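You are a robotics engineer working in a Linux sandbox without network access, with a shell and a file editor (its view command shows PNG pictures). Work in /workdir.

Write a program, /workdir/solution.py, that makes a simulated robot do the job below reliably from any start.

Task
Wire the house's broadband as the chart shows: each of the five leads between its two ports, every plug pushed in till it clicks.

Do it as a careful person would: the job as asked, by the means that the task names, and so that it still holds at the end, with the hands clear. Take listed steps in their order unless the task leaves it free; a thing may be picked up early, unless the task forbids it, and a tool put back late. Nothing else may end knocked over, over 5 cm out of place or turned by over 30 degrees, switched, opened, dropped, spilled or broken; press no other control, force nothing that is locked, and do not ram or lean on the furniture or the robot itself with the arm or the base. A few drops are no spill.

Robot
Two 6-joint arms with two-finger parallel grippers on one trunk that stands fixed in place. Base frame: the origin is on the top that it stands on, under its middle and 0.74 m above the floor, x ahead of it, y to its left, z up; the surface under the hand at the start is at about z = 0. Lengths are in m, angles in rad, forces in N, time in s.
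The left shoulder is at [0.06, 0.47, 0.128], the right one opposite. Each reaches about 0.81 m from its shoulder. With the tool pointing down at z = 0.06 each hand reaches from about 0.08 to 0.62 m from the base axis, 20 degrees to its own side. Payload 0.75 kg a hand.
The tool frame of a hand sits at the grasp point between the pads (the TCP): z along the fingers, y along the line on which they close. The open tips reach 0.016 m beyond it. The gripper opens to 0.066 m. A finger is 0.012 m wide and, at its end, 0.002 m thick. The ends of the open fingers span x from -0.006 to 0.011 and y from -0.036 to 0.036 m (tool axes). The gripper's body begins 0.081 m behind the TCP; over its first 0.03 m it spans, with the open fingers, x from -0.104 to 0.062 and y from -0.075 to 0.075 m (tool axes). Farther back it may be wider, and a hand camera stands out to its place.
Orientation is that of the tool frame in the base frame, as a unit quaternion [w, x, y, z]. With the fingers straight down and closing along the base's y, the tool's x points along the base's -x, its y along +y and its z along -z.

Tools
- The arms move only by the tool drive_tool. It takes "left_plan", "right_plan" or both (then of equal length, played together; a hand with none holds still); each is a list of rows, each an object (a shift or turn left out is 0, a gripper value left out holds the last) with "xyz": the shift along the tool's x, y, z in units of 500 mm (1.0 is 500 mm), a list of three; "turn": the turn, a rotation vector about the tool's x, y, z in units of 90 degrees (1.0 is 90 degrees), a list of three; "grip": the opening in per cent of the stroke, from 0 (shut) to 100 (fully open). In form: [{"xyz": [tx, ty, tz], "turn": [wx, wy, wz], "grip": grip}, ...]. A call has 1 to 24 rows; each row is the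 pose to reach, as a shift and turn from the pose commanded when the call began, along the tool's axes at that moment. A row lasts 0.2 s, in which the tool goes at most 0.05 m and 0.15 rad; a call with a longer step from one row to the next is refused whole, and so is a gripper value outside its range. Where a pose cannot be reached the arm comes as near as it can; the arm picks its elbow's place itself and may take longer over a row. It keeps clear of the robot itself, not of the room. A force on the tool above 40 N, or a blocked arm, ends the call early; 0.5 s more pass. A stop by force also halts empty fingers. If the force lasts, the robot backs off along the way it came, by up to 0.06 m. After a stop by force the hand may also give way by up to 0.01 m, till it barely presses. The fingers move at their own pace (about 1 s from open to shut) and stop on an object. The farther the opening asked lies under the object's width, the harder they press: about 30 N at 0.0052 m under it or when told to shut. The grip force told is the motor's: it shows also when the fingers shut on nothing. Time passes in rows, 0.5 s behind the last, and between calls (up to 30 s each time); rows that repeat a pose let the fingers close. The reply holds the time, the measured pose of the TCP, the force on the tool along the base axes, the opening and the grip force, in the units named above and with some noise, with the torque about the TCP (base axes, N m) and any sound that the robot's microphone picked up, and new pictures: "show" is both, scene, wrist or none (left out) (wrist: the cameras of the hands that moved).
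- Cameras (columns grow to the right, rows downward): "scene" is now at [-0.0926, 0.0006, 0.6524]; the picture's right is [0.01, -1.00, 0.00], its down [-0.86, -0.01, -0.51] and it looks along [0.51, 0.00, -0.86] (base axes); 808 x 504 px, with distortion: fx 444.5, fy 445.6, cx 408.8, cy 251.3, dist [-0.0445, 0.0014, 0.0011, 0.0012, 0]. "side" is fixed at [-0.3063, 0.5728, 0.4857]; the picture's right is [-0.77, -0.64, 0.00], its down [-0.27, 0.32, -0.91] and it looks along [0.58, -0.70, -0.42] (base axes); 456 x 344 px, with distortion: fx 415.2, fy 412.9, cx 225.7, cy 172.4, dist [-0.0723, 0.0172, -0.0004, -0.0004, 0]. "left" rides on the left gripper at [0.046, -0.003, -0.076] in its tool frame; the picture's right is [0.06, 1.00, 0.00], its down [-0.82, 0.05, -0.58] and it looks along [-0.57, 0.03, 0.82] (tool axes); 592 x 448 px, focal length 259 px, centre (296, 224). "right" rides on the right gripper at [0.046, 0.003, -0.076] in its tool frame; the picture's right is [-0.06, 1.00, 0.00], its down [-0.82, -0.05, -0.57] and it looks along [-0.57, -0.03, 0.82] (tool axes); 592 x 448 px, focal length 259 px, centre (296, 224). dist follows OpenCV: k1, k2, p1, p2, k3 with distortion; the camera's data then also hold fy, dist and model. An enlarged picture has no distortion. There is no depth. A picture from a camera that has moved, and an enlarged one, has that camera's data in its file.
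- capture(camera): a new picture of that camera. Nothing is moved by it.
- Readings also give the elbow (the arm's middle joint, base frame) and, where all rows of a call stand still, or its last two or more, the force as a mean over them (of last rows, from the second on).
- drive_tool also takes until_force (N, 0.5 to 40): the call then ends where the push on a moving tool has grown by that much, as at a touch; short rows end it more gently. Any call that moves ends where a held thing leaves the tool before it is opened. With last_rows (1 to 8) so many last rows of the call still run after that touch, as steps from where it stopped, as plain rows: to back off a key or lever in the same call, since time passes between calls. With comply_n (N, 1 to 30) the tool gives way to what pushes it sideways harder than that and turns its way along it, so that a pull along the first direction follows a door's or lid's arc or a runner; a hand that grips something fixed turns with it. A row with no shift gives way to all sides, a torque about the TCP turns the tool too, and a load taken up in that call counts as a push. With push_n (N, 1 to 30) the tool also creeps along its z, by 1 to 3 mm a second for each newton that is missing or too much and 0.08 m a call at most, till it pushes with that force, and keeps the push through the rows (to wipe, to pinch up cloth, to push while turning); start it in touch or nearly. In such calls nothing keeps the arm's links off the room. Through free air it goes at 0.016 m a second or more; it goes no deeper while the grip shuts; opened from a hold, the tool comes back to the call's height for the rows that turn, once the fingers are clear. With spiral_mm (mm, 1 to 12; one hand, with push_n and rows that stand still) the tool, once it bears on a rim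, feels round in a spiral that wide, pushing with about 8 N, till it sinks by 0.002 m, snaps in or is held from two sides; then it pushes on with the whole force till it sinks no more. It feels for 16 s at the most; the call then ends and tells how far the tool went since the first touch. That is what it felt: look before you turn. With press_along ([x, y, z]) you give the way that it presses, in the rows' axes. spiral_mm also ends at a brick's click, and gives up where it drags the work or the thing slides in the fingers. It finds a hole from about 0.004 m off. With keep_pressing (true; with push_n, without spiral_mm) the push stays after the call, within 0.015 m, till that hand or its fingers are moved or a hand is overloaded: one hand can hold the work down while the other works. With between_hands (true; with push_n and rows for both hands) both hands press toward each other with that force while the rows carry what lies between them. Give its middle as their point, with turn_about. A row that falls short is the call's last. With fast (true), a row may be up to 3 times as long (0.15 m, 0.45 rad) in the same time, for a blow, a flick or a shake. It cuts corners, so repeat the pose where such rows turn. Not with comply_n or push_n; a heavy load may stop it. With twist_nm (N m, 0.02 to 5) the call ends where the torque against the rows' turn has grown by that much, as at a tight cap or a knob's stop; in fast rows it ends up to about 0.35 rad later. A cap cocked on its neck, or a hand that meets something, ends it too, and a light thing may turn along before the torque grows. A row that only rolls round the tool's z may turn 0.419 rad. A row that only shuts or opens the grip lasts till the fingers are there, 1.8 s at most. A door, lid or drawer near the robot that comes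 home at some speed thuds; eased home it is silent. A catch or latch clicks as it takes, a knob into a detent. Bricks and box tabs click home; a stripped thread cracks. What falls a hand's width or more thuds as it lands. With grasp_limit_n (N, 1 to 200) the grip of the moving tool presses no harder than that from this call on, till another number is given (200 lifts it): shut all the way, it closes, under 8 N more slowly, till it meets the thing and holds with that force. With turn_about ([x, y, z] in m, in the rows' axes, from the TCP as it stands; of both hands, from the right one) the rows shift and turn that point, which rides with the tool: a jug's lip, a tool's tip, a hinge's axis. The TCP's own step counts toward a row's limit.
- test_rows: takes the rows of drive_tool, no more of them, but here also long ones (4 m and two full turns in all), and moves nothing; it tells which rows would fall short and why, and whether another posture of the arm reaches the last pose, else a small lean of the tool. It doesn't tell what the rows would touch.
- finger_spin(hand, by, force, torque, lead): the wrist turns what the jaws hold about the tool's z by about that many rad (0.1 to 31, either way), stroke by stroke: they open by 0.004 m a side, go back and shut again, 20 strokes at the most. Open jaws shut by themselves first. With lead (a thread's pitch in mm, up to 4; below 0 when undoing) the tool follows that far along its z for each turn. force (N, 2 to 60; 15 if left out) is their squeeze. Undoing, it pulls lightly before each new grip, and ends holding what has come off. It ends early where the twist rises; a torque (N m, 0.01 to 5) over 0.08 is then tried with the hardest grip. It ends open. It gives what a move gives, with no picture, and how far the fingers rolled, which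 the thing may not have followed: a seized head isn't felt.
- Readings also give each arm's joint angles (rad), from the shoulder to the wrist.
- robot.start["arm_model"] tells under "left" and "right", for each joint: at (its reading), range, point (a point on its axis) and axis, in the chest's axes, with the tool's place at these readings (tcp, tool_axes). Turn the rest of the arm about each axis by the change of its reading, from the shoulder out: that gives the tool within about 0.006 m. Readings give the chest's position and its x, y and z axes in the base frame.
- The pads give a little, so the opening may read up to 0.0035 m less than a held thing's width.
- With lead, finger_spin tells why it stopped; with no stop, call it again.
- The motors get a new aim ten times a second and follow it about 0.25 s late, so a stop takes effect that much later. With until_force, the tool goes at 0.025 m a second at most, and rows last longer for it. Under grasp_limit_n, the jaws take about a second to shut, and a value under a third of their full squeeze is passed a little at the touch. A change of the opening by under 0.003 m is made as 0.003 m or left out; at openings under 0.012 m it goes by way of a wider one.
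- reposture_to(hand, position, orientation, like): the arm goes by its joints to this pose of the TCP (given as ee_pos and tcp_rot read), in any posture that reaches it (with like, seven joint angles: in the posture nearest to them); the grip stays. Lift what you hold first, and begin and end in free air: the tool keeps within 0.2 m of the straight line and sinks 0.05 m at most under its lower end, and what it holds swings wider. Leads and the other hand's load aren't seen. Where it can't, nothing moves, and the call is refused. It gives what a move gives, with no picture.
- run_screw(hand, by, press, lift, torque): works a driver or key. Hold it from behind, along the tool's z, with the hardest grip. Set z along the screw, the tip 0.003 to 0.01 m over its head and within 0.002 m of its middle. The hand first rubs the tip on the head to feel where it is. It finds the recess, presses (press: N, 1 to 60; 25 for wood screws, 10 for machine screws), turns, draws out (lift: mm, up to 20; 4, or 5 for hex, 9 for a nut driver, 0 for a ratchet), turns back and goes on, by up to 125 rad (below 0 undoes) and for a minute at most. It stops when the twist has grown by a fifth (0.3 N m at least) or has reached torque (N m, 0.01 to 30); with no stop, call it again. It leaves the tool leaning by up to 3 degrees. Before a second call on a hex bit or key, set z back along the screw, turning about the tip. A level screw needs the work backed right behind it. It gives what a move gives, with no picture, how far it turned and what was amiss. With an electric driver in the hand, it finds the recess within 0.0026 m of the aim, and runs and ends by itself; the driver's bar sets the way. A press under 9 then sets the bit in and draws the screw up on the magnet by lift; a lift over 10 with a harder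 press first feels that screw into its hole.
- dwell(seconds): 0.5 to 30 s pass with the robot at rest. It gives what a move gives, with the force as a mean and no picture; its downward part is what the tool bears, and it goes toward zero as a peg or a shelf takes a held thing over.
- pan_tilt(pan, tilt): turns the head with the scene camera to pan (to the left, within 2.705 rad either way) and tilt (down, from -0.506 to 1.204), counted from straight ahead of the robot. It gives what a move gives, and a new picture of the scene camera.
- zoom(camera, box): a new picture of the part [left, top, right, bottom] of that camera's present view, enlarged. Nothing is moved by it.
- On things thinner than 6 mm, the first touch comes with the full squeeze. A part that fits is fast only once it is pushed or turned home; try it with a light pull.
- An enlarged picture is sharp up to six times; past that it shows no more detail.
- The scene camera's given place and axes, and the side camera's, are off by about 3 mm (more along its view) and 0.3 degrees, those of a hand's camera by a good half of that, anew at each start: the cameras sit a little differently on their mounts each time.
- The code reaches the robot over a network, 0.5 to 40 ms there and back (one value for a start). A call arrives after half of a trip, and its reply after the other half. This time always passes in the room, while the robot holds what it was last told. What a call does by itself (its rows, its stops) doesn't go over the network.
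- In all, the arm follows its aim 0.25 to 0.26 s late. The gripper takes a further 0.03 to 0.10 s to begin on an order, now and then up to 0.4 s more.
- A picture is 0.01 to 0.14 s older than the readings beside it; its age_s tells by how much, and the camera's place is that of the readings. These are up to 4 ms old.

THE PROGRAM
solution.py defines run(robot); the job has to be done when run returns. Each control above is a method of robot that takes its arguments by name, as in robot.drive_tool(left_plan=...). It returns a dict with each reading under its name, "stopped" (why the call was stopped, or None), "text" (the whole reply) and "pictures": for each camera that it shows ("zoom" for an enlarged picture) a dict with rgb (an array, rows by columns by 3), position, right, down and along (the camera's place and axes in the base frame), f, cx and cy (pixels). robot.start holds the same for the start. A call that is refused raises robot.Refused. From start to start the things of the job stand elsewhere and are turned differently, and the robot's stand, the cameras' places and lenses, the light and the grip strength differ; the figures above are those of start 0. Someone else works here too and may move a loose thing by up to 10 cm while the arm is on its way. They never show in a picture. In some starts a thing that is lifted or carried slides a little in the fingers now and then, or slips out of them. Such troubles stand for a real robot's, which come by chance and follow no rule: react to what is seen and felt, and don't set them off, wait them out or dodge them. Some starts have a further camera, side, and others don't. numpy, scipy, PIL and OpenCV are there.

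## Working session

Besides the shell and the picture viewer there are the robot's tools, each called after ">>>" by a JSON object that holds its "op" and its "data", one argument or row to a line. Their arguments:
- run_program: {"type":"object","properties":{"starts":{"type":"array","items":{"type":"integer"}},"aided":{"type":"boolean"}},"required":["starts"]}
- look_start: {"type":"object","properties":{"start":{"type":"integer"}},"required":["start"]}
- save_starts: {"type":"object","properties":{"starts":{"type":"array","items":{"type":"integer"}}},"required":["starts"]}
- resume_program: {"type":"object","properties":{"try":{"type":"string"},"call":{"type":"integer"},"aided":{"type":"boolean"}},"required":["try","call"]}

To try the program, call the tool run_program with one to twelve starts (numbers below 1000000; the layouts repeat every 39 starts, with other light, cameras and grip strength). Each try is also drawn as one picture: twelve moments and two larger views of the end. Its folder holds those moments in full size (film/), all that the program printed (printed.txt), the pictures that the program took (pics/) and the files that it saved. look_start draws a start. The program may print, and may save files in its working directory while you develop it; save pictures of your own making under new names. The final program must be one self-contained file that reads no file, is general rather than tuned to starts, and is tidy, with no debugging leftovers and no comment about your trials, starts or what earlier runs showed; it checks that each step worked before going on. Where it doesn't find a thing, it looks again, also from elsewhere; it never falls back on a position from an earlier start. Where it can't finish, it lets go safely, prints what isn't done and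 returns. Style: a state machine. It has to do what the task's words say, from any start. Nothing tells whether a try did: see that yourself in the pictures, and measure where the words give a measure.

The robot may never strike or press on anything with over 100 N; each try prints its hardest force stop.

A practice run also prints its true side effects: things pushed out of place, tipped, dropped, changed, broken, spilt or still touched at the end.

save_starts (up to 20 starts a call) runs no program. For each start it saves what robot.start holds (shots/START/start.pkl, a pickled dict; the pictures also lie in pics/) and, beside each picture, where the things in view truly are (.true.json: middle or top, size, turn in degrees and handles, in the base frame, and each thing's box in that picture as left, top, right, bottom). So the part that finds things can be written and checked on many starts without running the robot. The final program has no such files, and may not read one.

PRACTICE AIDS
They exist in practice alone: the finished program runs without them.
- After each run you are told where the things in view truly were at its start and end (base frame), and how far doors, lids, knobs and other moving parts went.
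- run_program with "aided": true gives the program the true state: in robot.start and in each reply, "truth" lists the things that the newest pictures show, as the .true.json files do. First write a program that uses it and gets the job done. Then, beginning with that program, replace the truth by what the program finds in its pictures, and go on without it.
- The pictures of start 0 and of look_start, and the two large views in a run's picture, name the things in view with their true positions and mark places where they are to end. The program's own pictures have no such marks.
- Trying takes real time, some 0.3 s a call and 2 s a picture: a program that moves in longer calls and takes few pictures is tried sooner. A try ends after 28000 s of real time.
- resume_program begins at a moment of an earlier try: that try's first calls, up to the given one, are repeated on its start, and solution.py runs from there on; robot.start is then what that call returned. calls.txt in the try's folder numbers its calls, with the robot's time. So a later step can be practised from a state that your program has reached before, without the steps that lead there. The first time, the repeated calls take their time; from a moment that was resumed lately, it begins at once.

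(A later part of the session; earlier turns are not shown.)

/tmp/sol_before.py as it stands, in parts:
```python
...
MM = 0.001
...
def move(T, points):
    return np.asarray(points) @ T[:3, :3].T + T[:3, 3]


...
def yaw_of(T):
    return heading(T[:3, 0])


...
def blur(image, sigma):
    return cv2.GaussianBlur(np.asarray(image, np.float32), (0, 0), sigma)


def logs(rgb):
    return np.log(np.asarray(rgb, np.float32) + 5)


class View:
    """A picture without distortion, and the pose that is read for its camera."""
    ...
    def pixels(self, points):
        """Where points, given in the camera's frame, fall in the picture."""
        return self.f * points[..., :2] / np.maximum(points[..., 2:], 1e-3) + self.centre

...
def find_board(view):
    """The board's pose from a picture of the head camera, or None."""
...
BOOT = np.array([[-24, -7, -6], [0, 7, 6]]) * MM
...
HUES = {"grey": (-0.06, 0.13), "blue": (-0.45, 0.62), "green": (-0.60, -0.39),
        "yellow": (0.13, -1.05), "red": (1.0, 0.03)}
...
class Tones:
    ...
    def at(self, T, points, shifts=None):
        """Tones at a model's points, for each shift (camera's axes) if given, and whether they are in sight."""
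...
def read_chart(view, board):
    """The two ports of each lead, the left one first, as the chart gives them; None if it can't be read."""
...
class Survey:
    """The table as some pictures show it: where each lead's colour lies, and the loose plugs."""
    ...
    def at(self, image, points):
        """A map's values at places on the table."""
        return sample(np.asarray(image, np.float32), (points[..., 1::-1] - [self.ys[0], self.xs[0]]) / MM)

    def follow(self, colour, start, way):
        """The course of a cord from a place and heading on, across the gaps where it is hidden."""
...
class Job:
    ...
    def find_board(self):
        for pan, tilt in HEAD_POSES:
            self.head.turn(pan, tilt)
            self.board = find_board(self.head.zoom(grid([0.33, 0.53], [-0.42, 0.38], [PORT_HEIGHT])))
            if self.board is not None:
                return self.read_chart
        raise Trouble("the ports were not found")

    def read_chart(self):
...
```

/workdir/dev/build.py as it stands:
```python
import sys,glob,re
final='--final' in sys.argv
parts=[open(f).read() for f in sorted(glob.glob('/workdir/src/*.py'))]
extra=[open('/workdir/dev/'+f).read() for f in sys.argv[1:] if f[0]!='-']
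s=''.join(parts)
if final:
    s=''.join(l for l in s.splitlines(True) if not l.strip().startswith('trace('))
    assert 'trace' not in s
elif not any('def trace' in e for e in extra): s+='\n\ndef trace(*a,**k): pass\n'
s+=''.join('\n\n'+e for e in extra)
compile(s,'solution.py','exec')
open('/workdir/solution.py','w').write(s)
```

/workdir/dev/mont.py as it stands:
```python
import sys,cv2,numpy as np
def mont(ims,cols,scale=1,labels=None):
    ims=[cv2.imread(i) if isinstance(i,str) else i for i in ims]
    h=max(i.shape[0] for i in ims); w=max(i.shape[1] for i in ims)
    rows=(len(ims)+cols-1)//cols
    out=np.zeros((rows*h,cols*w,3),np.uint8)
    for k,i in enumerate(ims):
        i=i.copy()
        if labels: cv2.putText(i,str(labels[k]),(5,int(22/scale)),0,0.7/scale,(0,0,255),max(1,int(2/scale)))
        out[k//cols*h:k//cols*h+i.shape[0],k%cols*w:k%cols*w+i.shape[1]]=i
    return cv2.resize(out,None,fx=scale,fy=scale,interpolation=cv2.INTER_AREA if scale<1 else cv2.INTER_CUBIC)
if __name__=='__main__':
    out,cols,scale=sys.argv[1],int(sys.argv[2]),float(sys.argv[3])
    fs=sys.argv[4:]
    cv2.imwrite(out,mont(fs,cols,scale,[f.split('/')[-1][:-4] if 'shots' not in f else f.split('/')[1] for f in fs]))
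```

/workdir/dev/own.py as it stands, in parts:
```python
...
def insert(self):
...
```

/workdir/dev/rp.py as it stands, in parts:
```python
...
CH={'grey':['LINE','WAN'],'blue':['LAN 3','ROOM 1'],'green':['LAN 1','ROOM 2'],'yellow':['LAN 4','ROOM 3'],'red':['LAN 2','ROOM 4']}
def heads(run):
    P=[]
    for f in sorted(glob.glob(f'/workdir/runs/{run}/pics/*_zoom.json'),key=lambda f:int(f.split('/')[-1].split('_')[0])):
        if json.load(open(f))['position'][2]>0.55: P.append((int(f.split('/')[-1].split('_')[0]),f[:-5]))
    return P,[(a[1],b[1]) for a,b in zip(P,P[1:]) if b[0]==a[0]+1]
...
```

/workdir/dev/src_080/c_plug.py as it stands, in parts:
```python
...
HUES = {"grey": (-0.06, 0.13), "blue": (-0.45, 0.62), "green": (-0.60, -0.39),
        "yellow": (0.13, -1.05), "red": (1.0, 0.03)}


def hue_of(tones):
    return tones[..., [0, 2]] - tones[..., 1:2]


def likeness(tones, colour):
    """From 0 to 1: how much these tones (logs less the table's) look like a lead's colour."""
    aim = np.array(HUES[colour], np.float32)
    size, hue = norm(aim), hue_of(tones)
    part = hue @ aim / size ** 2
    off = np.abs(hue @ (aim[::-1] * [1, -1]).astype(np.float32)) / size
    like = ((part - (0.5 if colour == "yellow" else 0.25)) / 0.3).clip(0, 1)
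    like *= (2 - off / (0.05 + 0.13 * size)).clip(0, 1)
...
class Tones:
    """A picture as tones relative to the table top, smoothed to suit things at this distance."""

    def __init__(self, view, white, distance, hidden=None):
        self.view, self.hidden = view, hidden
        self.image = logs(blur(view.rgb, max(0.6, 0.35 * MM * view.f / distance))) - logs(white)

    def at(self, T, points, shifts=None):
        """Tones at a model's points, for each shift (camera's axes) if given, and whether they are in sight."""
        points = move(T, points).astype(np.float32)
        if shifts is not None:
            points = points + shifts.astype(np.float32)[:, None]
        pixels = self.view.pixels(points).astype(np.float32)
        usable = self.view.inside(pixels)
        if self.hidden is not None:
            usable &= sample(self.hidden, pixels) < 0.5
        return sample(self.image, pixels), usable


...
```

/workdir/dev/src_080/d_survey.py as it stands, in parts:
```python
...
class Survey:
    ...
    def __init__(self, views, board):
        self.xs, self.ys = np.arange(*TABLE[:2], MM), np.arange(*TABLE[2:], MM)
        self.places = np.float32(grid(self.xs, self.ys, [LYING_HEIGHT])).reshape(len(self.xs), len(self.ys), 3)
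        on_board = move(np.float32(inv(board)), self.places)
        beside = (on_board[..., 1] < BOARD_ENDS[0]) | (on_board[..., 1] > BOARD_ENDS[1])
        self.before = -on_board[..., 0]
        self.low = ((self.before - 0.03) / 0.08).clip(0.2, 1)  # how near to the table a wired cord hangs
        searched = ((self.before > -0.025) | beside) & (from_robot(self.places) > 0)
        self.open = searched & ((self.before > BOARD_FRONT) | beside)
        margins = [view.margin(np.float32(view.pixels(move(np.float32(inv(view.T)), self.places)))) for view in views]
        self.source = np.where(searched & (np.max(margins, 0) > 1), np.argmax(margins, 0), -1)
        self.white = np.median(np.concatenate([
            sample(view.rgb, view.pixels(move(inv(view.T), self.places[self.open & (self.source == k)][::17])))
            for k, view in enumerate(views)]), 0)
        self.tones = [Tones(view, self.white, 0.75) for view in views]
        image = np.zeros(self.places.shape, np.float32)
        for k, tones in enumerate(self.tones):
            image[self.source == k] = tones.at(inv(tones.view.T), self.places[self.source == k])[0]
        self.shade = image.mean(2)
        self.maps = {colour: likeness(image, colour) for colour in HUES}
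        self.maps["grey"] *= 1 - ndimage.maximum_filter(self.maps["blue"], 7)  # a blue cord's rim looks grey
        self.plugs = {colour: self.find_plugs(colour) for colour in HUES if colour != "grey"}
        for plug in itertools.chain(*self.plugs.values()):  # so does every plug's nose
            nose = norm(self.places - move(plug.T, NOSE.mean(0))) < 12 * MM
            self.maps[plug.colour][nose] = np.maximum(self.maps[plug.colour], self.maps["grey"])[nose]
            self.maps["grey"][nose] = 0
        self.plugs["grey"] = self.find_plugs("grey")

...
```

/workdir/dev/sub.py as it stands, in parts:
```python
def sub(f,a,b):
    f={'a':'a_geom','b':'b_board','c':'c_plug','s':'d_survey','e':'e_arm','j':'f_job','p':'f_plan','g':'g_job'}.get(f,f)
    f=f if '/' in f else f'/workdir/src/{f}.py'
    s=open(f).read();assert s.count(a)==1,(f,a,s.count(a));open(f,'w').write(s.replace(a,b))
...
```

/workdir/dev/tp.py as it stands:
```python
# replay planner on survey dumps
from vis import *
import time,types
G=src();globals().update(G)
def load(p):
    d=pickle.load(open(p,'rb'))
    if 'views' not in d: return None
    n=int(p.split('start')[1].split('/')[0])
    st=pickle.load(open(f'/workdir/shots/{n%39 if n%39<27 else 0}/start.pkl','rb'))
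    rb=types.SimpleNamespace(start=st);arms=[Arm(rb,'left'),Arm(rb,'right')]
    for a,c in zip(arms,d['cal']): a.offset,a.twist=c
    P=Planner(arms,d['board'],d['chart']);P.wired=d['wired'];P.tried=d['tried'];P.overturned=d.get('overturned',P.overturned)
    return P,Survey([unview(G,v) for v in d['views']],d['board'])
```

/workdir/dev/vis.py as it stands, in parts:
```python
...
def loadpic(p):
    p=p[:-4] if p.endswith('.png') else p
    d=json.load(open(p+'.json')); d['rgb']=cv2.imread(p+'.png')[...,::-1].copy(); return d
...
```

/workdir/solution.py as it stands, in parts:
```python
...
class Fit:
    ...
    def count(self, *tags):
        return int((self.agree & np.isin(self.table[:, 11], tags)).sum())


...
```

```bash
cd /workdir/dev && cat > /tmp/q.py <<'E'
import pickle,numpy as np,glob,json,cv2
np.set_printoptions(precision=3,suppress=True,linewidth=200)
res=[x for x in pickle.load(open('/tmp/gs.pkl','rb')) if x[1]]
for r,(w,s,h) in sorted(res,key=lambda x:-x[1][0].max())[:14]: print(r,w,s,h)
print('darkest');
for r,(w,s,h) in sorted(res,key=lambda x:x[1][0].max())[:4]: print(r,w,s,h)
out=[]
for r,_ in res:
    got={}
    for f in sorted(glob.glob(f'/workdir/runs/{r}/pics/*_zoom.json')):
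        d=json.load(open(f))
        if 0.1<d['position'][2]<0.2 and d['along'][2]<-0.93:
            im=cv2.imread(f[:-4]+'png')[::4,::4,::-1].reshape(-1,3)
            got[f[-12:-10]+f[-10]]=np.percentile(im,65,axis=0)
            if len(got)>=10: break
    if got:
        k=max(got,key=lambda k:got[k].sum());out.append((r,k,got[k]))
print('hands')
for o in sorted(out,key=lambda o:-o[2].sum())[:14]: print(*o)
E
python3 /tmp/q.py; grep -n "white" ../src/*.py; sed -n '/^def logs/,/^class Edges/p' ../src/a_geom.py; grep -n "class View" -A28 ../src/a_geom.py
```

```text
083_start1034 [254.692 254.531 233.322] [0.69, 0.69] [-0.019  0.088 -0.314]
079_start120 [250.551 174.039 119.641] [0.93, 0.93, 0.64] [-0.05   0.135 -0.335]
075_start119 [241.942 219.966 175.447] [0.95, 0.94, 0.6] [-0.057  0.133 -0.291]
075_start123 [239.906 224.967 198.25 ] [0.94, 0.94, 0.66] [-0.06   0.138 -0.253]
081_start1016 [238.531 222.125 189.527] [0.95, 0.93, 0.57] [-0.06   0.136 -0.306]
074_start72 [237.041 220.    186.781] [0.95, 0.94, 0.63] [-0.062  0.147 -0.265]
066_start63 [237.022 202.833 159.375] [0.95, 0.94] [-0.057  0.144 -0.277]
075_start122 [236.286 222.219 186.044] [0.95, 0.95] [-0.062  0.145 -0.257]
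070_start88 [234.987 218.691 196.172] [0.95, 0.94] [-0.062  0.146 -0.276]
072_start87 [234.527 208.    173.774] [0.95, 0.95] [-0.064  0.149 -0.242]
065_start59 [233.335 210.717 174.173] [0.95, 0.95] [-0.062  0.159 -0.287]
081_start1019 [232.594 218.062 192.094] [0.95, 0.94] [-0.058  0.148 -0.269]
069_start66 [229.735 213.378 185.302] [0.95, 0.94] [-0.062  0.141 -0.308]
079_start126 [229.406 195.07  157.   ] [0.96, 0.95] [-0.056  0.148 -0.209]
darkest
070_start92 [167.125 166.453 151.821] [0.98, 0.95] [-0.068  0.153 -0.203]
075_start74 [169.281 165.78  143.24 ] [0.97, 0.96] [-0.065  0.154 -0.245]
069_start106 [169.432 169.25  152.158] [0.95, 0.94, 0.6] [-0.069  0.148 -0.273]
082_start1026 [169.855 153.844 129.25 ] [0.95, 0.94, 0.63, 0.55] [-0.063  0.144 -0.209]
hands
../src/c_plug.py:84:    def __init__(self, view, white, distance, hidden=None):
../src/c_plug.py:86:        self.image = logs(blur(view.rgb, max(0.6, 0.35 * MM * view.f / distance))) - logs(white)
../src/d_survey.py:57:        self.white = np.median(np.concatenate([
../src/d_survey.py:60:        self.tones = [Tones(view, self.white, 0.75) for view in views]
../src/e_arm.py:133:        self.white = None
../src/e_arm.py:263:        tones, _ = Tones(view, self.white, 0.1).at(inv(self.camera), between)
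../src/g_job.py:137:        arm.white = np.median(view.rgb[hidden < 0.5], 0)
../src/g_job.py:138:        tones = Tones(view, arm.white, (inv(view.T) @ expected)[2, 3], hidden)
../src/g_job.py:234:        fit, contacts = find_held(Tones(view, arm.white, T[2, 3]), T)
def logs(rgb):
    return np.log(np.asarray(rgb, np.float32) + 5)


class View:
    """A picture without distortion, and the pose that is read for its camera."""

    def __init__(self, picture):
        self.rgb = np.asarray(picture["rgb"], np.float32)[..., :3]
        self.height, self.width = self.rgb.shape[:2]
        self.f = float(picture["f"])
        self.centre = np.array([picture["cx"], picture["cy"]], float) - 0.5
        axes = np.array([picture["right"], picture["down"], picture["along"]], float).T
        self.T = pose(picture["position"], rot(rotvec(axes)))

    def pixels(self, points):
        """Where points, given in the camera's frame, fall in the picture."""
        return self.f * points[..., :2] / np.maximum(points[..., 2:], 1e-3) + self.centre

    def margin(self, pixels):
        """How far places lie inside the picture's rim."""
        u, v = pixels[..., 0], pixels[..., 1]
        return np.minimum(np.minimum(u, self.width - 1 - u), np.minimum(v, self.height - 1 - v))

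    def inside(self, pixels, margin=1):
        return self.margin(pixels) >= margin


def sample(image, pixels):
    """Bilinear samples of an image at an array of (column, row) places."""
    flat = np.asarray(pixels, np.float32).reshape(-1, 2)
    padded = np.zeros((-(-len(flat) // 1024) * 1024, 2), np.float32)
    padded[:len(flat)] = flat
    out = cv2.remap(image, padded.reshape(-1, 1024, 2), None, cv2.INTER_LINEAR, borderMode=cv2.BORDER_REPLICATE)
    return out.reshape((-1,) + image.shape[2:])[:len(flat)].reshape(pixels.shape[:-1] + image.shape[2:])


# -------------------------------------------------------------- edge fitting

class Edges:
98:class View:
99-    """A picture without distortion, and the pose that is read for its camera."""
100-
101-    def __init__(self, picture):
102-        self.rgb = np.asarray(picture["rgb"], np.float32)[..., :3]
103-        self.height, self.width = self.rgb.shape[:2]
104-        self.f = float(picture["f"])
105-        self.centre = np.array([picture["cx"], picture["cy"]], float) - 0.5
106-        axes = np.array([picture["right"], picture["down"], picture["along"]], float).T
107-        self.T = pose(picture["position"], rot(rotvec(axes)))
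108-
109-    def pixels(self, points):
110-        """Where points, given in the camera's frame, fall in the picture."""
111-        return self.f * points[..., :2] / np.maximum(points[..., 2:], 1e-3) + self.centre
112-
113-    def margin(self, pixels):
114-        """How far places lie inside the picture's rim."""
115-        u, v = pixels[..., 0], pixels[..., 1]
116-        return np.minimum(np.minimum(u, self.width - 1 - u), np.minimum(v, self.height - 1 - v))
117-
118-    def inside(self, pixels, margin=1):
119-        return self.margin(pixels) >= margin
120-
121-
122-def sample(image, pixels):
123-    """Bilinear samples of an image at an array of (column, row) places."""
124-    flat = np.asarray(pixels, np.float32).reshape(-1, 2)
125-    padded = np.zeros((-(-len(flat) // 1024) * 1024, 2), np.float32)
126-    padded[:len(flat)] = flat
```

View /workdir/runs/083_start1034/pics/342_zoom.png

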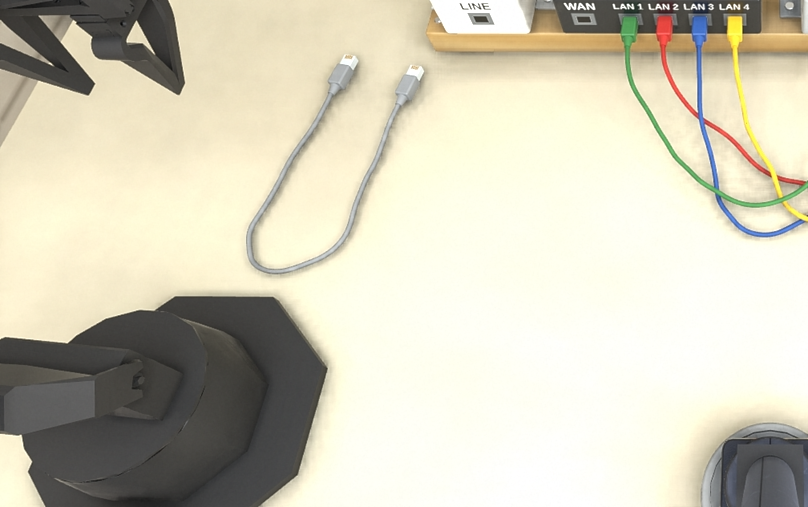

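```bash
cd /workdir/dev && cat > /tmp/q.py <<'E'
import pickle,numpy as np,glob,json,cv2,sys
sys.path.insert(0,'/workdir/dev')
from mont import mont
np.set_printoptions(precision=3,suppress=True,linewidth=200)
res=[x for x in pickle.load(open('/tmp/gs.pkl','rb')) if x[1]]
out=[]
def hovers(r):
    F=sorted(glob.glob(f'/workdir/runs/{r}/pics/*_zoom.json'));prev=0;H=[]
    for f in F:
        z=json.load(open(f))['position'][2]
        if prev>.55 and z<.55 and int(f.split('/')[-1][:3])>18: H.append(f[:-4]+'png')
        prev=z
    return H
for r,_ in res:
    got={f[-12:-9]:np.percentile(cv2.imread(f)[::4,::4,::-1].reshape(-1,3),60,axis=0) for f in hovers(r)[:10]}
    if got:
        k=max(got,key=lambda k:got[k].sum());out.append((r,k,got[k]))
for o in sorted(out,key=lambda o:-o[2].sum())[:12]: print(*o)
for o in sorted(out,key=lambda o:o[2].sum())[:3]: print(*o)
H=hovers('083_start1034');print(len(H))
sel=[0,2,10,11,15,22,23,24,25]
cv2.imwrite('/workdir/dev/v/m.png',mont([cv2.imread(H[k]) for k in sel],3,0.8,[H[k][-12:-9] for k in sel]))
E
python3 /tmp/q.py
```

```text
079_start152 296 [255. 250. 199.]
070_start88 103 [250. 232. 204.]
064_start43 139 [255. 238. 191.]
073_start117 306 [244. 235. 198.]
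079_start183 028 [243. 227. 197.]
072_start90 324 [252. 228. 183.]
070_start89 190 [247. 219. 177.]
069_start66 077 [232. 214. 188.]
082_start1029 296 [233. 218. 183.]
064_start79 237 [225. 214. 188.]
080_start196 283 [230. 213. 182.]
079_start113 209 [235. 207. 167.]
074_start70 104 [141. 130.  98.]
075_start125 241 [159. 148. 123.]
082_start1026 313 [163. 150. 124.]
28
```

View /workdir/dev/v/m.png

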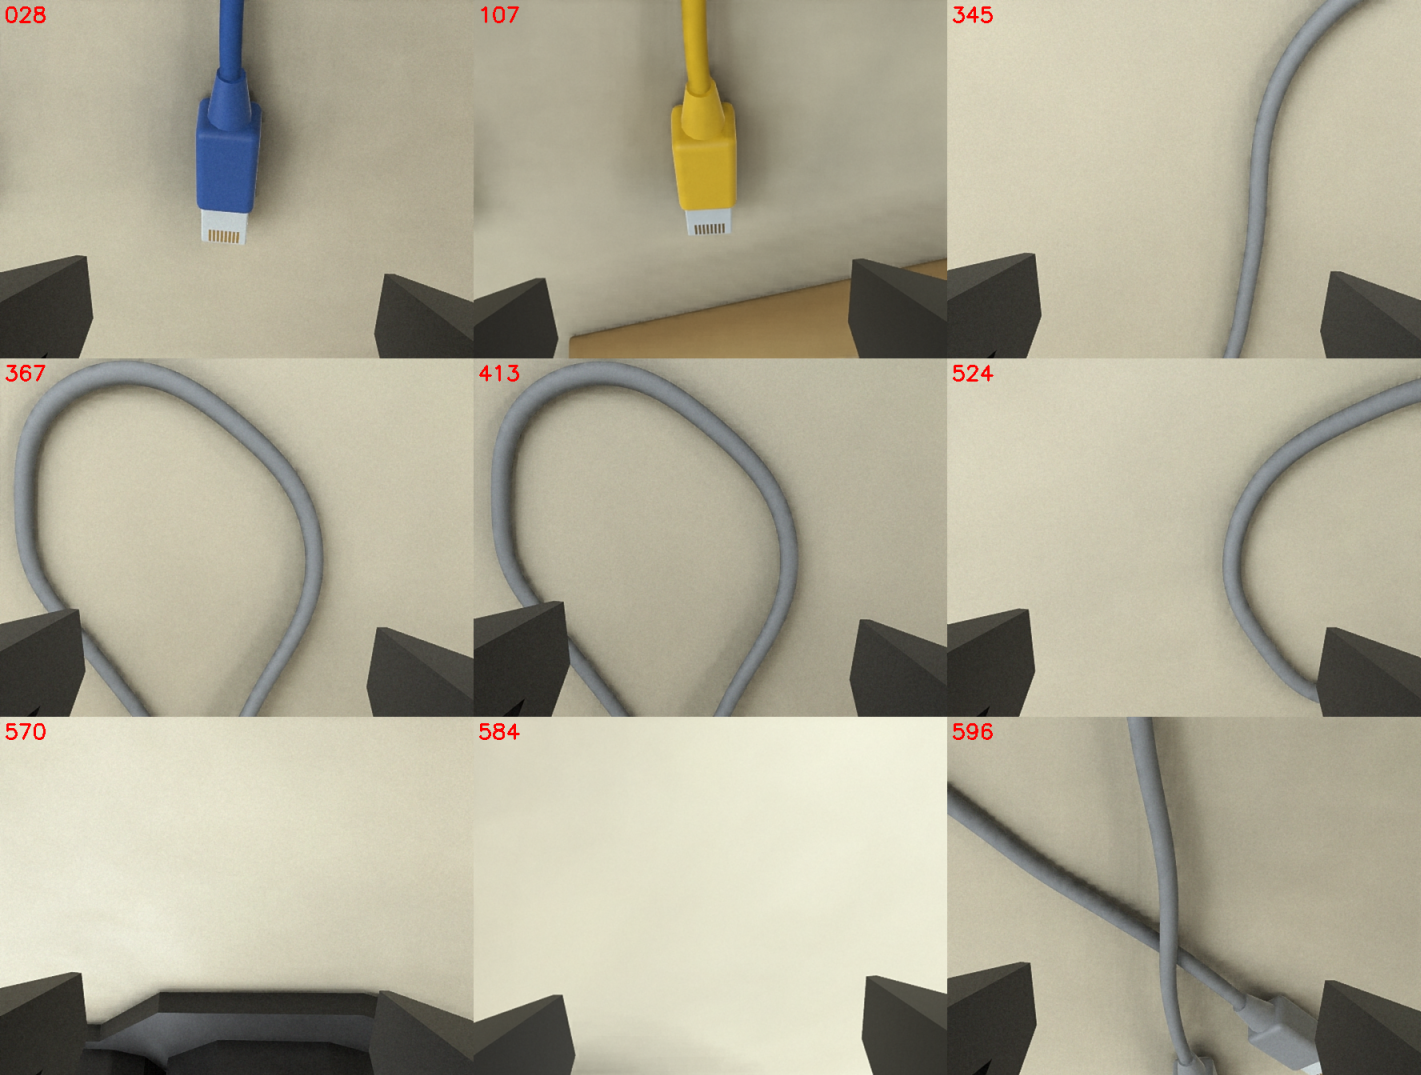

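```bash
cd /workdir/dev && cp -r ../src src_081 && cat sub.py && grep -n "def src" -A10 vis.py && grep -n "def loadpic" -A6 vis.py && cat ../src/b_board.py ../src/d_chart.py && sed -n 255,277p ../src/e_arm.py
```

```text
def sub(f,a,b):
    f={'a':'a_geom','b':'b_board','c':'c_plug','s':'d_survey','e':'e_arm','j':'f_job','p':'f_plan','g':'g_job'}.get(f,f)
    f=f if '/' in f else f'/workdir/src/{f}.py'
    s=open(f).read();assert s.count(a)==1,(f,a,s.count(a));open(f,'w').write(s.replace(a,b))
def rep(f,start,end,new):
    f={'a':'a_geom','b':'b_board','c':'c_plug','s':'d_survey','e':'e_arm','p':'f_plan','g':'g_job'}.get(f,f);f=f'/workdir/src/{f}.py'
    s=open(f).read();assert s.count(start)==1,(start,s.count(start));a=s.index(start);b=s.index(end,a+len(start)) if end else len(s);open(f,'w').write(s[:a]+new+s[b:])
9:def src(*names):
10-    g={"trace":lambda *a,**k:None,"__name__":"__main__"}
11-    for f in sorted(glob.glob('/workdir/src/*.py')):
12-        if not names or any(n in f for n in names): exec(compile(open(f).read(),f,'exec'),g)
13-    return g
14-def draw(view,fit,scale=1,im=None):
15-    if im is None:
16-        im=np.ascontiguousarray(view.rgb[...,::-1].astype(np.uint8))
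17-        if scale!=1: im=cv2.resize(im,None,fx=scale,fy=scale,interpolation=cv2.INTER_CUBIC)
18-    px=view.pixels(fit.table[:,:3]@fit.T[:3,:3].T+fit.T[:3,3])
19-    for p,v,a in zip(px,fit.visible,fit.agree):
6:def loadpic(p):
7-    p=p[:-4] if p.endswith('.png') else p
8-    d=json.load(open(p+'.json')); d['rgb']=cv2.imread(p+'.png')[...,::-1].copy(); return d
9-def src(*names):
10-    g={"trace":lambda *a,**k:None,"__name__":"__main__"}
11-    for f in sorted(glob.glob('/workdir/src/*.py')):
12-        if not names or any(n in f for n in names): exec(compile(open(f).read(),f,'exec'),g)


# ------------------------------------------------------------------ the board
# Its frame: origin in the middle of the port LAN 2, x into the ports, y to the left, z up.

PORTS = {"LINE": 181.2 * MM, "WAN": 80 * MM}
PORTS.update({f"LAN {k + 1}": (34 - 34 * k) * MM for k in range(4)})
PORTS.update({f"ROOM {k + 1}": (-165.7 - 42 * k) * MM for k in range(4)})
PORT_Y = np.array(list(PORTS.values()))
FACE_STEP = np.array([-1 if name[1:3] == "AN" else 1 for name in PORTS])  # the router's face is the dark one
PORT_HEIGHT = 0.055
BOARD_ENDS = (-0.345, 0.25)


def port_pose(board, name):
    return board @ pose((0, PORTS[name], 0))


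def port_edges(names):
    """The edges of these ports' holes and frames, tagged with the port's number."""
    edges = Edges()
    for number, name in enumerate(PORTS):
        if name not in names:
            continue
        y = PORTS[name]
        for x, w, h, step in ((-0.4 * MM, 6.5 * MM, 4.5 * MM, 1), (0, 11 * MM, 8.5 * MM, FACE_STEP[number])):
            for s in (-1, 1):
                edges.line((x, y + s * w, -0.85 * h), (x, y + s * w, 0.85 * h), (0, s, 0), 8, step, 3 * MM, number)
                edges.line((x, y - 0.85 * w, s * h), (x, y + 0.85 * w, s * h), (0, 0, s), 10, step, 3 * MM, number)
    return edges.table()


def port_scores(view, poses, table, hidden=None):
    """For each pose of the board (to the camera): how much of these edges the picture shows."""
    middle = poses[len(poses) // 2]
    table = table[view.inside(view.pixels(move(middle, table[:, :3])), -view.width / 3)][1::4]
    if len(table) == 0:
        return np.zeros(len(poses))
    points = (table[:, None, :3] + [[-1.2 * MM], [1.2 * MM]] * table[:, None, 6:9]).astype(np.float32)
    distance = move(middle, table[:, :3])[:, 2].mean()
    grey = logs(blur(view.rgb.mean(2), max(0.6, 0.5 * MM * view.f / distance)))
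    scores = []
    for part in np.array_split(poses.astype(np.float32), len(poses) // 2000 + 1):
        pixels = view.pixels(np.einsum("nij,pkj->npki", part[:, :3, :3], points, optimize=True)
                             + part[:, None, None, :3, 3])
        tones, usable = sample(grey, pixels), view.inside(pixels)
        if hidden is not None:
            usable &= sample(hidden, pixels) < 0.5
        steps = (tones[..., 1] - tones[..., 0]) * table[:, 9]
        scores.append(((steps.clip(-0.3, 0.3) - 0.05) * usable.all(2)).sum(1))
    return np.concatenate(scores)


def shifted(poses, shifts):
    """Each pose moved by each shift."""
    out = np.repeat(np.asarray(poses), len(shifts), 0)
    out[:, :3, 3] += np.tile(shifts, (len(poses), 1))
    return out


def find_board(view):
    """The board's pose from a picture of the head camera, or None."""
    to_camera = inv(view.T)
    xs, ys = np.arange(0.25, 0.65, MM), np.arange(-0.6, 0.6, MM)
    places = np.c_[grid(xs, ys), np.full(len(xs) * len(ys), PORT_HEIGHT)]
    grey = logs(blur(view.rgb.mean(2), 0.7))

    def tone(dy, dz):
        return sample(grey, view.pixels(move(to_camera, places + [0, dy * MM, dz * MM]))).reshape(len(xs), len(ys))

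    frame = np.min([tone(9, 0), tone(-9, 0), tone(0, 6.7), tone(0, -6.7)], 0)
    holes = (frame - np.max([tone(3, 0), tone(-3, 0)], 0)).clip(0, 0.4)
    candidates = []
    for yaw in np.arange(-15, 15.1, 0.4) * DEG:
        total = sum(np.roll(holes, (round(np.sin(yaw) * y / MM), -round(np.cos(yaw) * y / MM)), (0, 1)) for y in PORT_Y)
        i, j = np.unravel_index(total.argmax(), total.shape)
        candidates.append(to_camera @ flat_pose(xs[i], ys[j], PORT_HEIGHT, yaw))
    table = port_edges(PORTS)
    T = candidates[port_scores(view, np.array(candidates), table).argmax()]
    fit = fit_edges(view, T, lambda _: table, (T, [0.01, 0.01, 1e-4, 1e-3, 1e-3, 0.05]), np.array([2.5, 1.5, 1]) * MM)
    found = sum(fit.share(number) > 0.4 for number in range(len(PORTS)))
    return view.T @ fit.T if found >= 9 and fit.share() > 0.6 else None


def sight_ports(view, hidden, camera, board, names, spread):
    """Fits these ports in a picture of a hand's camera. spread tells how far the tool's pose may be off."""
    to_camera, in_tool = inv(camera), camera @ inv(view.T) @ board
    reach = 3 * spread[0]
    across = np.linspace(-reach, reach, 1 + 2 * int(np.ceil(reach / MM)))
    turns = np.arange(-int(spread[5] / DEG), int(spread[5] / DEG) + 1) * 2.5 * DEG
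    shifts = grid(across, across, [-reach / 2, 0, reach / 2])
    poses = shifted([to_camera @ pose(turn=(0, 0, turn)) @ in_tool for turn in turns], shifts)
    table = port_edges(names)
    middles = (poses @ np.r_[table[:, :3].mean(0), 1])[:, :3]
    places = view.pixels(middles)
    scores = port_scores(view, poses, table, hidden) - 0.5 * (np.tile(norm(shifts), len(turns)) / reach) ** 2
    prior, fits = (to_camera @ in_tool, spread_at(inv(in_tool), spread)), []
    for _ in range(3):  # a label may score higher than a half-hidden port, but it does not fit as well
        best = scores.argmax()
        fits.append(fit_edges(view, poses[best], lambda _: table, prior, np.array([2, 1.4, 1, 0.7]) * MM, hidden))
        if fits[-1].share() > 0.9:
            break
        scores[norm(places - places[best]) < reach / 3 * view.f / middles[best, 2]] = -np.inf
    return max(fits, key=Fit.share)


# ------------------------------------------------------------------ the chart

CHART_BEHIND = 0.205  # about how far it stands behind the ports


def outline(ink, width):
    """What some writing looks like, whatever its size."""
    rows, columns = np.nonzero(ink)
    ink = ink[rows.min():rows.max() + 1, columns.min():columns.max() + 1].astype(np.float32)
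    small = blur(cv2.resize(ink, (width, 18), interpolation=cv2.INTER_AREA), 1).ravel()
    return unit(small - small.mean())


def text_match(ink, text):
    """How much this writing looks like the text: up to 1."""
    matches = []
    for font in (cv2.FONT_HERSHEY_SIMPLEX, cv2.FONT_HERSHEY_COMPLEX):
        page = cv2.putText(np.zeros((120, 400), np.uint8), text, (20, 90), font, 3, 255, 9)
        matches.append(outline(ink, 13 * len(text)) @ outline(page > 127, 13 * len(text)))
    return max(matches)


def name_matches(ink):
    """How much a label looks like each port's name."""
    columns = np.flatnonzero(ink.any(0))
    widest = np.diff(columns).argmax()
    spaced = np.diff(columns)[widest] > 0.28 * ink.any(1).sum()
    parts = np.hsplit(ink, [columns[widest] + 1]) if spaced else [ink]
    return [np.mean([text_match(*pair) for pair in zip(parts, name.split())]) if len(parts) == len(name.split()) else 0
            for name in PORTS]


def read_chart(view, board):
    """The two ports of each lead, the left one first, as the chart gives them; None if it can't be read."""
    zs, ys = np.arange(0.36, -0.06, -MM), np.arange(0.45, -0.55, -MM)
    places = grid(zs, ys, [CHART_BEHIND])[:, ::-1]
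    sheet = sample(blur(view.rgb, 0.5), view.pixels(move(inv(view.T) @ board, places))).reshape(len(zs), len(ys), 3)
    tones = logs(sheet) - logs(cv2.morphologyEx(blur(sheet, 1.5), cv2.MORPH_CLOSE, np.ones((45, 45), np.uint8)))
    _, marks, boxes, _ = cv2.connectedComponentsWithStats((tones.min(2) < -0.2).astype(np.uint8))
    bars = [k for k, (_, _, w, h, _) in enumerate(boxes) if 100 < w < 220 and 12 < h < w / 3]
    groups = [[k for k in bars if np.abs(boxes[k, [0, 2]] - boxes[first, [0, 2]]).max() < 20] for first in bars]
    bars = max(groups, key=len, default=[])
    if len(bars) != len(HUES):
        return None
    _, letters, sizes, middles = cv2.connectedComponentsWithStats((tones.max(2) < -0.6).astype(np.uint8))
    hues, labels = [], []
    for bar in bars:
        rows, columns = np.nonzero(marks == bar)
        hues.append(hue_of(np.median(tones[rows, columns][columns < columns.min() + 15], 0)))
        for end, side in ((columns.min(), -1), (columns.max(), 1)):
            level = rows[np.abs(columns - end) < 12].mean()
            away = (middles[:, 0] - end) * side
            word = (away > 0) & (away < 135) & (np.abs(middles[:, 1] - level) < 13) & (np.abs(sizes[:, 3] - 25) < 14)
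            if not word.any():
                return None
            labels.append(name_matches(word[letters]))
    match = np.array(labels)
    rows, chosen = linear_sum_assignment(-match)
    trace("chart", match[rows, chosen], match[rows, chosen] - np.sort(match, 1)[:, -2])
    if (match[rows, chosen] < np.maximum(match.max(1) - 0.1, 0.35)).any():
        return None
    names = np.array(list(PORTS))[chosen].reshape(-1, 2).tolist()
    _, colours = linear_sum_assignment(norm(np.array(hues)[:, None] - np.array(list(HUES.values()))))
    return {list(HUES)[colour]: sorted(pair, key=lambda name: -PORTS[name]) for colour, pair in zip(colours, names)}
            corners = view.pixels(move(inv(self.camera), finger * [1, s, 1]))
            cv2.fillPoly(hidden, [corners.round().astype(np.int32)], 1)
        return view, hidden.astype(np.float32)

    def colour_held(self, expected):
        """The colour of the cord between the shut fingers. A grey one cannot be told from them."""
        view, _ = self.look(move(self.tool, FINGER_TIP[0]), 3.5)
        between = grid(range(0, 11), [-0.7, 0, 0.7], range(6, 16)) * MM
        tones, _ = Tones(view, self.white, 0.1).at(inv(self.camera), between)
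        shares = {colour: likeness(tones, colour).mean() * (colour != "grey") + 0.2 * (colour == expected)
                  for colour in HUES}
        trace("pinch", expected, {k: round(float(v), 2) for k, v in shares.items()}, view=view)
        return max(shares, key=shares.get)

    def find_fingers(self):
        """Finds how the camera sits on the hand, from where it sees the open fingers; tells whether it could."""
        view, _ = self.look(move(self.tool, FINGER_TIP[1]), 1.8)
        table, given = finger_edges(self.width), inv(self.mount)
        fit = fit_edges(view, given, lambda _: table, (given, np.full(6, 0.003)), np.array([7, 5, 3, 2, 1.5, 1]) * MM)
        trace("fingers", self.side, fit.share(), difference(given, fit.T), view=view, fits=[fit])
        if fit.share() > 0.75:
            self.camera = inv(fit.T)
        return fit.share() > 0.75
```

```bash
cd /workdir/dev && cat > gl.py <<'E'
# surveys under simulated overexposure: gl.py levels
from rp import *
from multiprocessing import Pool
cv2.setNumThreads(1)
np.set_printoptions(precision=2,suppress=True,linewidth=200)
LEV=eval(sys.argv[1]) if __name__=='__main__' else []
def gained(f,g):
    d=loadpic(f);d['rgb']=(d['rgb']*g).clip(0,255).round();return View(d)
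def survey(r,k,level):
    P,S=heads(r);S=[s for s in S if int(s[0].split('/')[-1].split('_')[0])>14]
    board=find_board(View(loadpic(P[0][1])))
    im=loadpic(S[0][0])['rgb'];g=level/np.percentile(im[...,1],65) if level else 1
    return Survey([gained(f,g) for f in S[k]],board),board,g,P
def one(a):
    r,k=a;out=[r]
    for level in LEV if '1034' not in r else [0]:
        T,board,g,P=survey(r,k,level)
        loose={c:[p for p in T.plugs[c] if T.at(T.open,move(p.T,BOOT.mean(0)))>.5] for c in HUES}
        ok=(find_board(gained(P[0][1],g)) is not None,read_chart(gained(P[1][1],g),board)==CH)
        ln=[len(T.follow('grey',p.T[:3,3],yaw_of(p.T)+np.pi)) for p in loose['grey'][:2]]
        col=[round(min(([p.score for p in loose[c]]+[0,0])[:2]),2) for c in list(HUES)[1:]]
        out.append(f"   {level} {''.join('-+'[int(o)] for o in ok)} w{T.white.round()} grey{[round(p.score,2) for p in loose['grey']][:3]} len{ln} area {int((T.maps['grey']*T.open).sum())} col{col}")
    return '\n'.join(out)
if __name__=='__main__':
    R=[('083_start1034',0),('083_start1034',23),('082_start1028',0),('079_start120',0),('083_start1036',0),('082_start1029',0),('070_start92',0),('079_start126',0)]
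    with Pool(2) as pool: print('\n'.join(pool.map(one,R)))
E
python3 gl.py "[245,270]"
python3 - <<'E'
import sys;sys.path.insert(0,'/workdir/dev')
from sub import *
sub('c','''        "yellow": (0.13, -1.05), "red": (1.0, 0.03)}

''','''        "yellow": (0.13, -1.05), "red": (1.0, 0.03)}
GLARE = 250  # from this value on, a picture's channel may be cut off


def table_white(pixels):
    """The table top's colour, from pixels that mostly show it. If it is overexposed, the glare's rim gives the hue."""
    white, peaks = np.median(pixels, 0), pixels.max(1)
    rim = (peaks > 0.85 * GLARE) & (peaks < GLARE)
    if white.max() < GLARE or rim.mean() < 0.02:
        return white
    dimmed = np.median(pixels[rim], 0)
    return dimmed * (white / dimmed).max()

''')
sub('c','''    """A picture as tones relative to the table top, smoothed to suit things at this distance."""
''','''    """A picture as tones relative to the table top, smoothed to suit things at this distance.
    A patch of glare that is wider than a plug counts as table top."""
''')
sub('c','''        self.image = logs(blur(view.rgb, max(0.6, 0.35 * MM * view.f / distance))) - logs(white)
''','''        per_mm = MM * view.f / distance
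        rgb, patch = blur(view.rgb, max(0.6, 0.35 * per_mm)), np.ones([1 + 2 * int(9 * per_mm)] * 2)
        self.image = logs(rgb) - logs(white)
        self.image[cv2.morphologyEx(np.uint8(rgb[..., 1] > GLARE), cv2.MORPH_OPEN, patch) > 0] = 0
''')
sub('s','''        self.white = np.median(np.concatenate([''','''        self.white = table_white(np.concatenate([''')
sub('s','''            for k, view in enumerate(views)]), 0)''','''            for k, view in enumerate(views)]))''')
sub('g','''np.median(view.rgb[hidden < 0.5], 0)''','''table_white(view.rgb[hidden < 0.5])''')
E
echo ===== new; python3 gl.py "[0,245,270,295]"
```

```text
083_start1034
   0 ++ w[255. 255. 233.] grey[0.69, 0.69] len[91, 91] area 57653 col[0.86, 0.83, 0.68, 0.83]
083_start1034
   0 ++ w[255. 254. 232.] grey[] len[] area 74503 col[0, 0, 0, 0]
082_start1028
   245 ++ w[255. 235. 194.] grey[0.98, 0.96] len[33, 91] area 28206 col[0.96, 0.95, 0.85, 0.97]
   270 ++ w[255. 255. 214.] grey[] len[] area 64803 col[0.87, 0.92, 0.81, 0.93]
079_start120
   245 ++ w[255. 236. 162.] grey[] len[] area 24347 col[0, 0, 0.79, 0.93]
   270 ++ w[255. 255. 179.] grey[] len[] area 79651 col[0, 0, 0.7, 0.87]
083_start1036
   245 ++ w[247. 238. 206.] grey[0.96, 0.94] len[91, 91] area 26580 col[0.93, 0.94, 0.81, 0.92]
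   270 ++ w[255. 255. 227.] grey[0.88] len[91] area 68423 col[0.91, 0.93, 0.79, 0.92]
082_start1029
   245 ++ w[242. 235. 199.] grey[0.95, 0.94, 0.59] len[91, 91] area 5916 col[0.94, 0.95, 0.83, 0.95]
   270 ++ w[255. 255. 220.] grey[0.95, 0.95] len[91, 91] area 75545 col[0.95, 0.95, 0.81, 0.96]
070_start92
   245 ++ w[241. 240. 219.] grey[0.95, 0.88] len[31, 91] area 31098 col[0.92, 0.9, 0.74, 0.91]
   270 ++ w[255. 255. 241.] grey[0.68, 0.63] len[91, 7] area 24565 col[0.8, 0.71, 0, 0.72]
079_start126
   245 ++ w[255. 243. 195.] grey[] len[] area 41141 col[0.94, 0.95, 0.83, 0.96]
   270 ++ w[255. 255. 215.] grey[] len[] area 65574 col[0.9, 0.77, 0.85, 0.92]
===== new
083_start1034
   0 ++ w[284. 270. 233.] grey[0.95, 0.93, 0.57] len[91, 91] area 5359 col[0.92, 0.93, 0.75, 0.93]
083_start1034
   0 ++ w[283. 269. 232.] grey[0.89, 0.87, 0.6] len[91, 91] area 4958 col[0, 0, 0, 0]
082_start1028
   0 ++ w[216. 191. 158.] grey[0.98, 0.95] len[33, 48] area 2807 col[0.96, 0.94, 0.83, 0.95]
   245 ++ w[270. 238. 194.] grey[0.99, 0.96] len[86, 48] area 27810 col[0.96, 0.95, 0.81, 0.97]
   270 ++ w[301. 262. 214.] grey[0.99, 0.96] len[33, 48] area 19244 col[0.97, 0.96, 0.7, 0.97]
   295 ++ w[326. 286. 234.] grey[0.93, 0.91] len[33, 48] area 5373 col[0.97, 0.96, 0.67, 0.97]
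079_start120
   0 ++ w[252. 175. 120.] grey[0.94, 0.93, 0.64] len[91, 91] area 15149 col[0.96, 0.95, 0.87, 0.95]
   245 ++ w[255. 236. 162.] grey[] len[] area 7196 col[0, 0, 0.79, 0.93]
   270 ++ w[255. 255. 179.] grey[] len[] area 414 col[0, 0, 0.7, 0.87]
   295 +- w[255. 255. 195.] grey[] len[] area 505 col[0, 0, 0.66, 0.85]
083_start1036
   0 ++ w[202. 194. 168.] grey[0.96, 0.93, 0.58] len[91, 91] area 3791 col[0.92, 0.93, 0.79, 0.91]
   245 ++ w[247. 238. 206.] grey[0.96, 0.94, 0.58] len[91, 91] area 3776 col[0.93, 0.94, 0.81, 0.92]
   270 ++ w[277. 265. 227.] grey[0.95, 0.93, 0.58] len[91, 91] area 4409 col[0.94, 0.94, 0.79, 0.94]
   295 +- w[295. 281. 248.] grey[0.87, 0.86, 0.56] len[91, 91] area 3825 col[0.88, 0.95, 0.73, 0.94]
082_start1029
   0 ++ w[211. 205. 174.] grey[0.94, 0.94, 0.59] len[91, 91] area 4459 col[0.93, 0.94, 0.83, 0.93]
   245 ++ w[242. 235. 199.] grey[0.95, 0.94, 0.59] len[91, 91] area 4523 col[0.94, 0.95, 0.83, 0.95]
   270 ++ w[270. 261. 220.] grey[0.95, 0.95, 0.58] len[91, 91] area 4840 col[0.95, 0.96, 0.83, 0.96]
   295 +- w[297. 285. 240.] grey[0.93, 0.89] len[91, 91] area 6315 col[0.95, 0.96, 0.71, 0.96]
070_start92
   0 ++ w[167. 166. 152.] grey[0.98, 0.95] len[31, 46] area 2909 col[0.94, 0.91, 0.76, 0.93]
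   245 ++ w[241. 240. 219.] grey[0.95, 0.88] len[31, 46] area 2920 col[0.92, 0.9, 0.74, 0.91]
   270 ++ w[266. 263. 241.] grey[0.86, 0.8] len[31, 45] area 2957 col[0.92, 0.9, 0.7, 0.9]
   295 +- w[282. 277. 255.] grey[0.77, 0.71] len[31, 45] area 3547 col[0.78, 0.9, 0.66, 0.91]
079_start126
   0 ++ w[229. 195. 157.] grey[0.96, 0.95] len[91, 91] area 4683 col[0.95, 0.96, 0.81, 0.96]
   245 ++ w[290. 243. 196.] grey[0.95, 0.93] len[91, 91] area 18128 col[0.92, 0.93, 0.7, 0.93]
   270 ++ w[316. 268. 215.] grey[0.95, 0.93, 0.56] len[91, 91] area 6932 col[0.97, 0.98, 0, 0.96]
   295 +- w[255. 255. 235.] grey[] len[] area 206 col[0.82, 0, 0.73, 0.8]
```

```bash
cd /workdir/dev && python3 - <<'E'
import sys;sys.path.insert(0,'/workdir/dev')
from sub import *
sub('c','''        self.image[cv2.morphologyEx(np.uint8(rgb[..., 1] > GLARE), cv2.MORPH_OPEN, patch) > 0] = 0
''','''        red_cut = (rgb[..., 0] > GLARE) & (rgb[..., 1] <= GLARE)
        self.image[red_cut, 0] = self.image[red_cut, :2].max(1)
        glare = (rgb[..., 1] > GLARE) & (likeness(self.image, "yellow") == 0)
        self.image[cv2.morphologyEx(np.uint8(glare), cv2.MORPH_OPEN, patch) > 0] = 0
''')
E
sed -n '/^class Tones/,/def at/p' ../src/c_plug.py; python3 gl.py "[0,225,245,270]"
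```

```text
class Tones:
    """A picture as tones relative to the table top, smoothed to suit things at this distance.
    A patch of glare that is wider than a plug counts as table top."""

    def __init__(self, view, white, distance, hidden=None):
        self.view, self.hidden = view, hidden
        per_mm = MM * view.f / distance
        rgb, patch = blur(view.rgb, max(0.6, 0.35 * per_mm)), np.ones([1 + 2 * int(9 * per_mm)] * 2)
        self.image = logs(rgb) - logs(white)
        red_cut = (rgb[..., 0] > GLARE) & (rgb[..., 1] <= GLARE)
        self.image[red_cut, 0] = self.image[red_cut, :2].max(1)
        glare = (rgb[..., 1] > GLARE) & (likeness(self.image, "yellow") == 0)
        self.image[cv2.morphologyEx(np.uint8(glare), cv2.MORPH_OPEN, patch) > 0] = 0

    def at(self, T, points, shifts=None):
083_start1034
   0 ++ w[284. 270. 233.] grey[0.95, 0.93, 0.57] len[91, 91] area 5317 col[0.92, 0.93, 0.75, 0.93]
083_start1034
   0 ++ w[283. 269. 232.] grey[0.89, 0.87, 0.6] len[91, 91] area 4929 col[0, 0, 0, 0]
082_start1028
   0 ++ w[216. 191. 158.] grey[0.98, 0.95] len[33, 48] area 2807 col[0.96, 0.94, 0.83, 0.95]
   225 ++ w[244. 216. 179.] grey[0.98, 0.96] len[33, 48] area 2935 col[0.96, 0.94, 0.84, 0.96]
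   245 ++ w[270. 238. 194.] grey[0.99, 0.96] len[33, 48] area 5954 col[0.96, 0.95, 0.83, 0.97]
   270 ++ w[301. 262. 214.] grey[0.99, 0.96] len[33, 48] area 5654 col[0.96, 0.95, 0.7, 0.97]
079_start120
   0 ++ w[252. 175. 120.] grey[0.94, 0.93, 0.64] len[91, 91] area 3790 col[0.96, 0.95, 0.86, 0.95]
   225 ++ w[325. 223. 149.] grey[0.95, 0.94, 0.65] len[91, 91] area 17941 col[0.89, 0.93, 0.85, 0.93]
   245 ++ w[255. 236. 162.] grey[] len[] area 5509 col[0, 0, 0.79, 0.93]
   270 ++ w[255. 255. 179.] grey[] len[] area 414 col[0, 0, 0.7, 0.87]
083_start1036
   0 ++ w[202. 194. 168.] grey[0.96, 0.93, 0.58] len[91, 91] area 3791 col[0.92, 0.93, 0.79, 0.91]
   225 ++ w[227. 218. 189.] grey[0.96, 0.94, 0.58] len[91, 91] area 3766 col[0.92, 0.93, 0.8, 0.91]
   245 ++ w[247. 238. 206.] grey[0.96, 0.94, 0.58] len[91, 91] area 3776 col[0.93, 0.94, 0.81, 0.92]
   270 ++ w[277. 265. 227.] grey[0.95, 0.93, 0.58] len[91, 91] area 4402 col[0.94, 0.94, 0.79, 0.94]
082_start1029
   0 ++ w[211. 205. 174.] grey[0.94, 0.94, 0.59] len[91, 91] area 4459 col[0.93, 0.94, 0.83, 0.93]
   225 ++ w[222. 216. 183.] grey[0.94, 0.94, 0.59] len[91, 91] area 4486 col[0.94, 0.94, 0.83, 0.94]
   245 ++ w[242. 235. 199.] grey[0.95, 0.94, 0.59] len[91, 91] area 4523 col[0.94, 0.95, 0.83, 0.95]
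   270 ++ w[270. 261. 220.] grey[0.95, 0.95, 0.58] len[91, 91] area 4837 col[0.95, 0.96, 0.83, 0.96]
070_start92
   0 ++ w[167. 166. 152.] grey[0.98, 0.95] len[31, 46] area 2909 col[0.94, 0.91, 0.76, 0.93]
   225 ++ w[221. 220. 201.] grey[0.98, 0.94] len[31, 46] area 2925 col[0.94, 0.91, 0.76, 0.93]
   245 ++ w[241. 240. 219.] grey[0.95, 0.88] len[31, 46] area 2920 col[0.92, 0.9, 0.74, 0.91]
   270 ++ w[266. 263. 241.] grey[0.86, 0.8] len[31, 45] area 2957 col[0.92, 0.9, 0.7, 0.9]
079_start126
   0 ++ w[229. 195. 157.] grey[0.96, 0.95] len[91, 91] area 3713 col[0.95, 0.96, 0.81, 0.96]
   225 ++ w[267. 224. 179.] grey[0.94, 0.92] len[91, 91] area 5143 col[0.95, 0.97, 0.81, 0.96]
   245 ++ w[290. 243. 196.] grey[0.95, 0.92] len[91, 91] area 4200 col[0.93, 0.92, 0.78, 0.95]
   270 ++ w[316. 268. 215.] grey[0.94, 0.93] len[91, 91] area 4186 col[0.96, 0.98, 0.69, 0.96]
```

```bash
cd /workdir && python3 dev/build.py --final && python3 - <<'E'
s=open('/workdir/solution.py').read()
a='self.rgb = np.asarray(picture["rgb"], np.float32)[..., :3]'
assert s.count(a)==1
open('/workdir/solution.py','w').write(s.replace(a,'self.rgb = (np.asarray(picture["rgb"], np.float32)[..., :3] * 1.3).clip(0, 255)'))
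E
```

```text
(no output)
```

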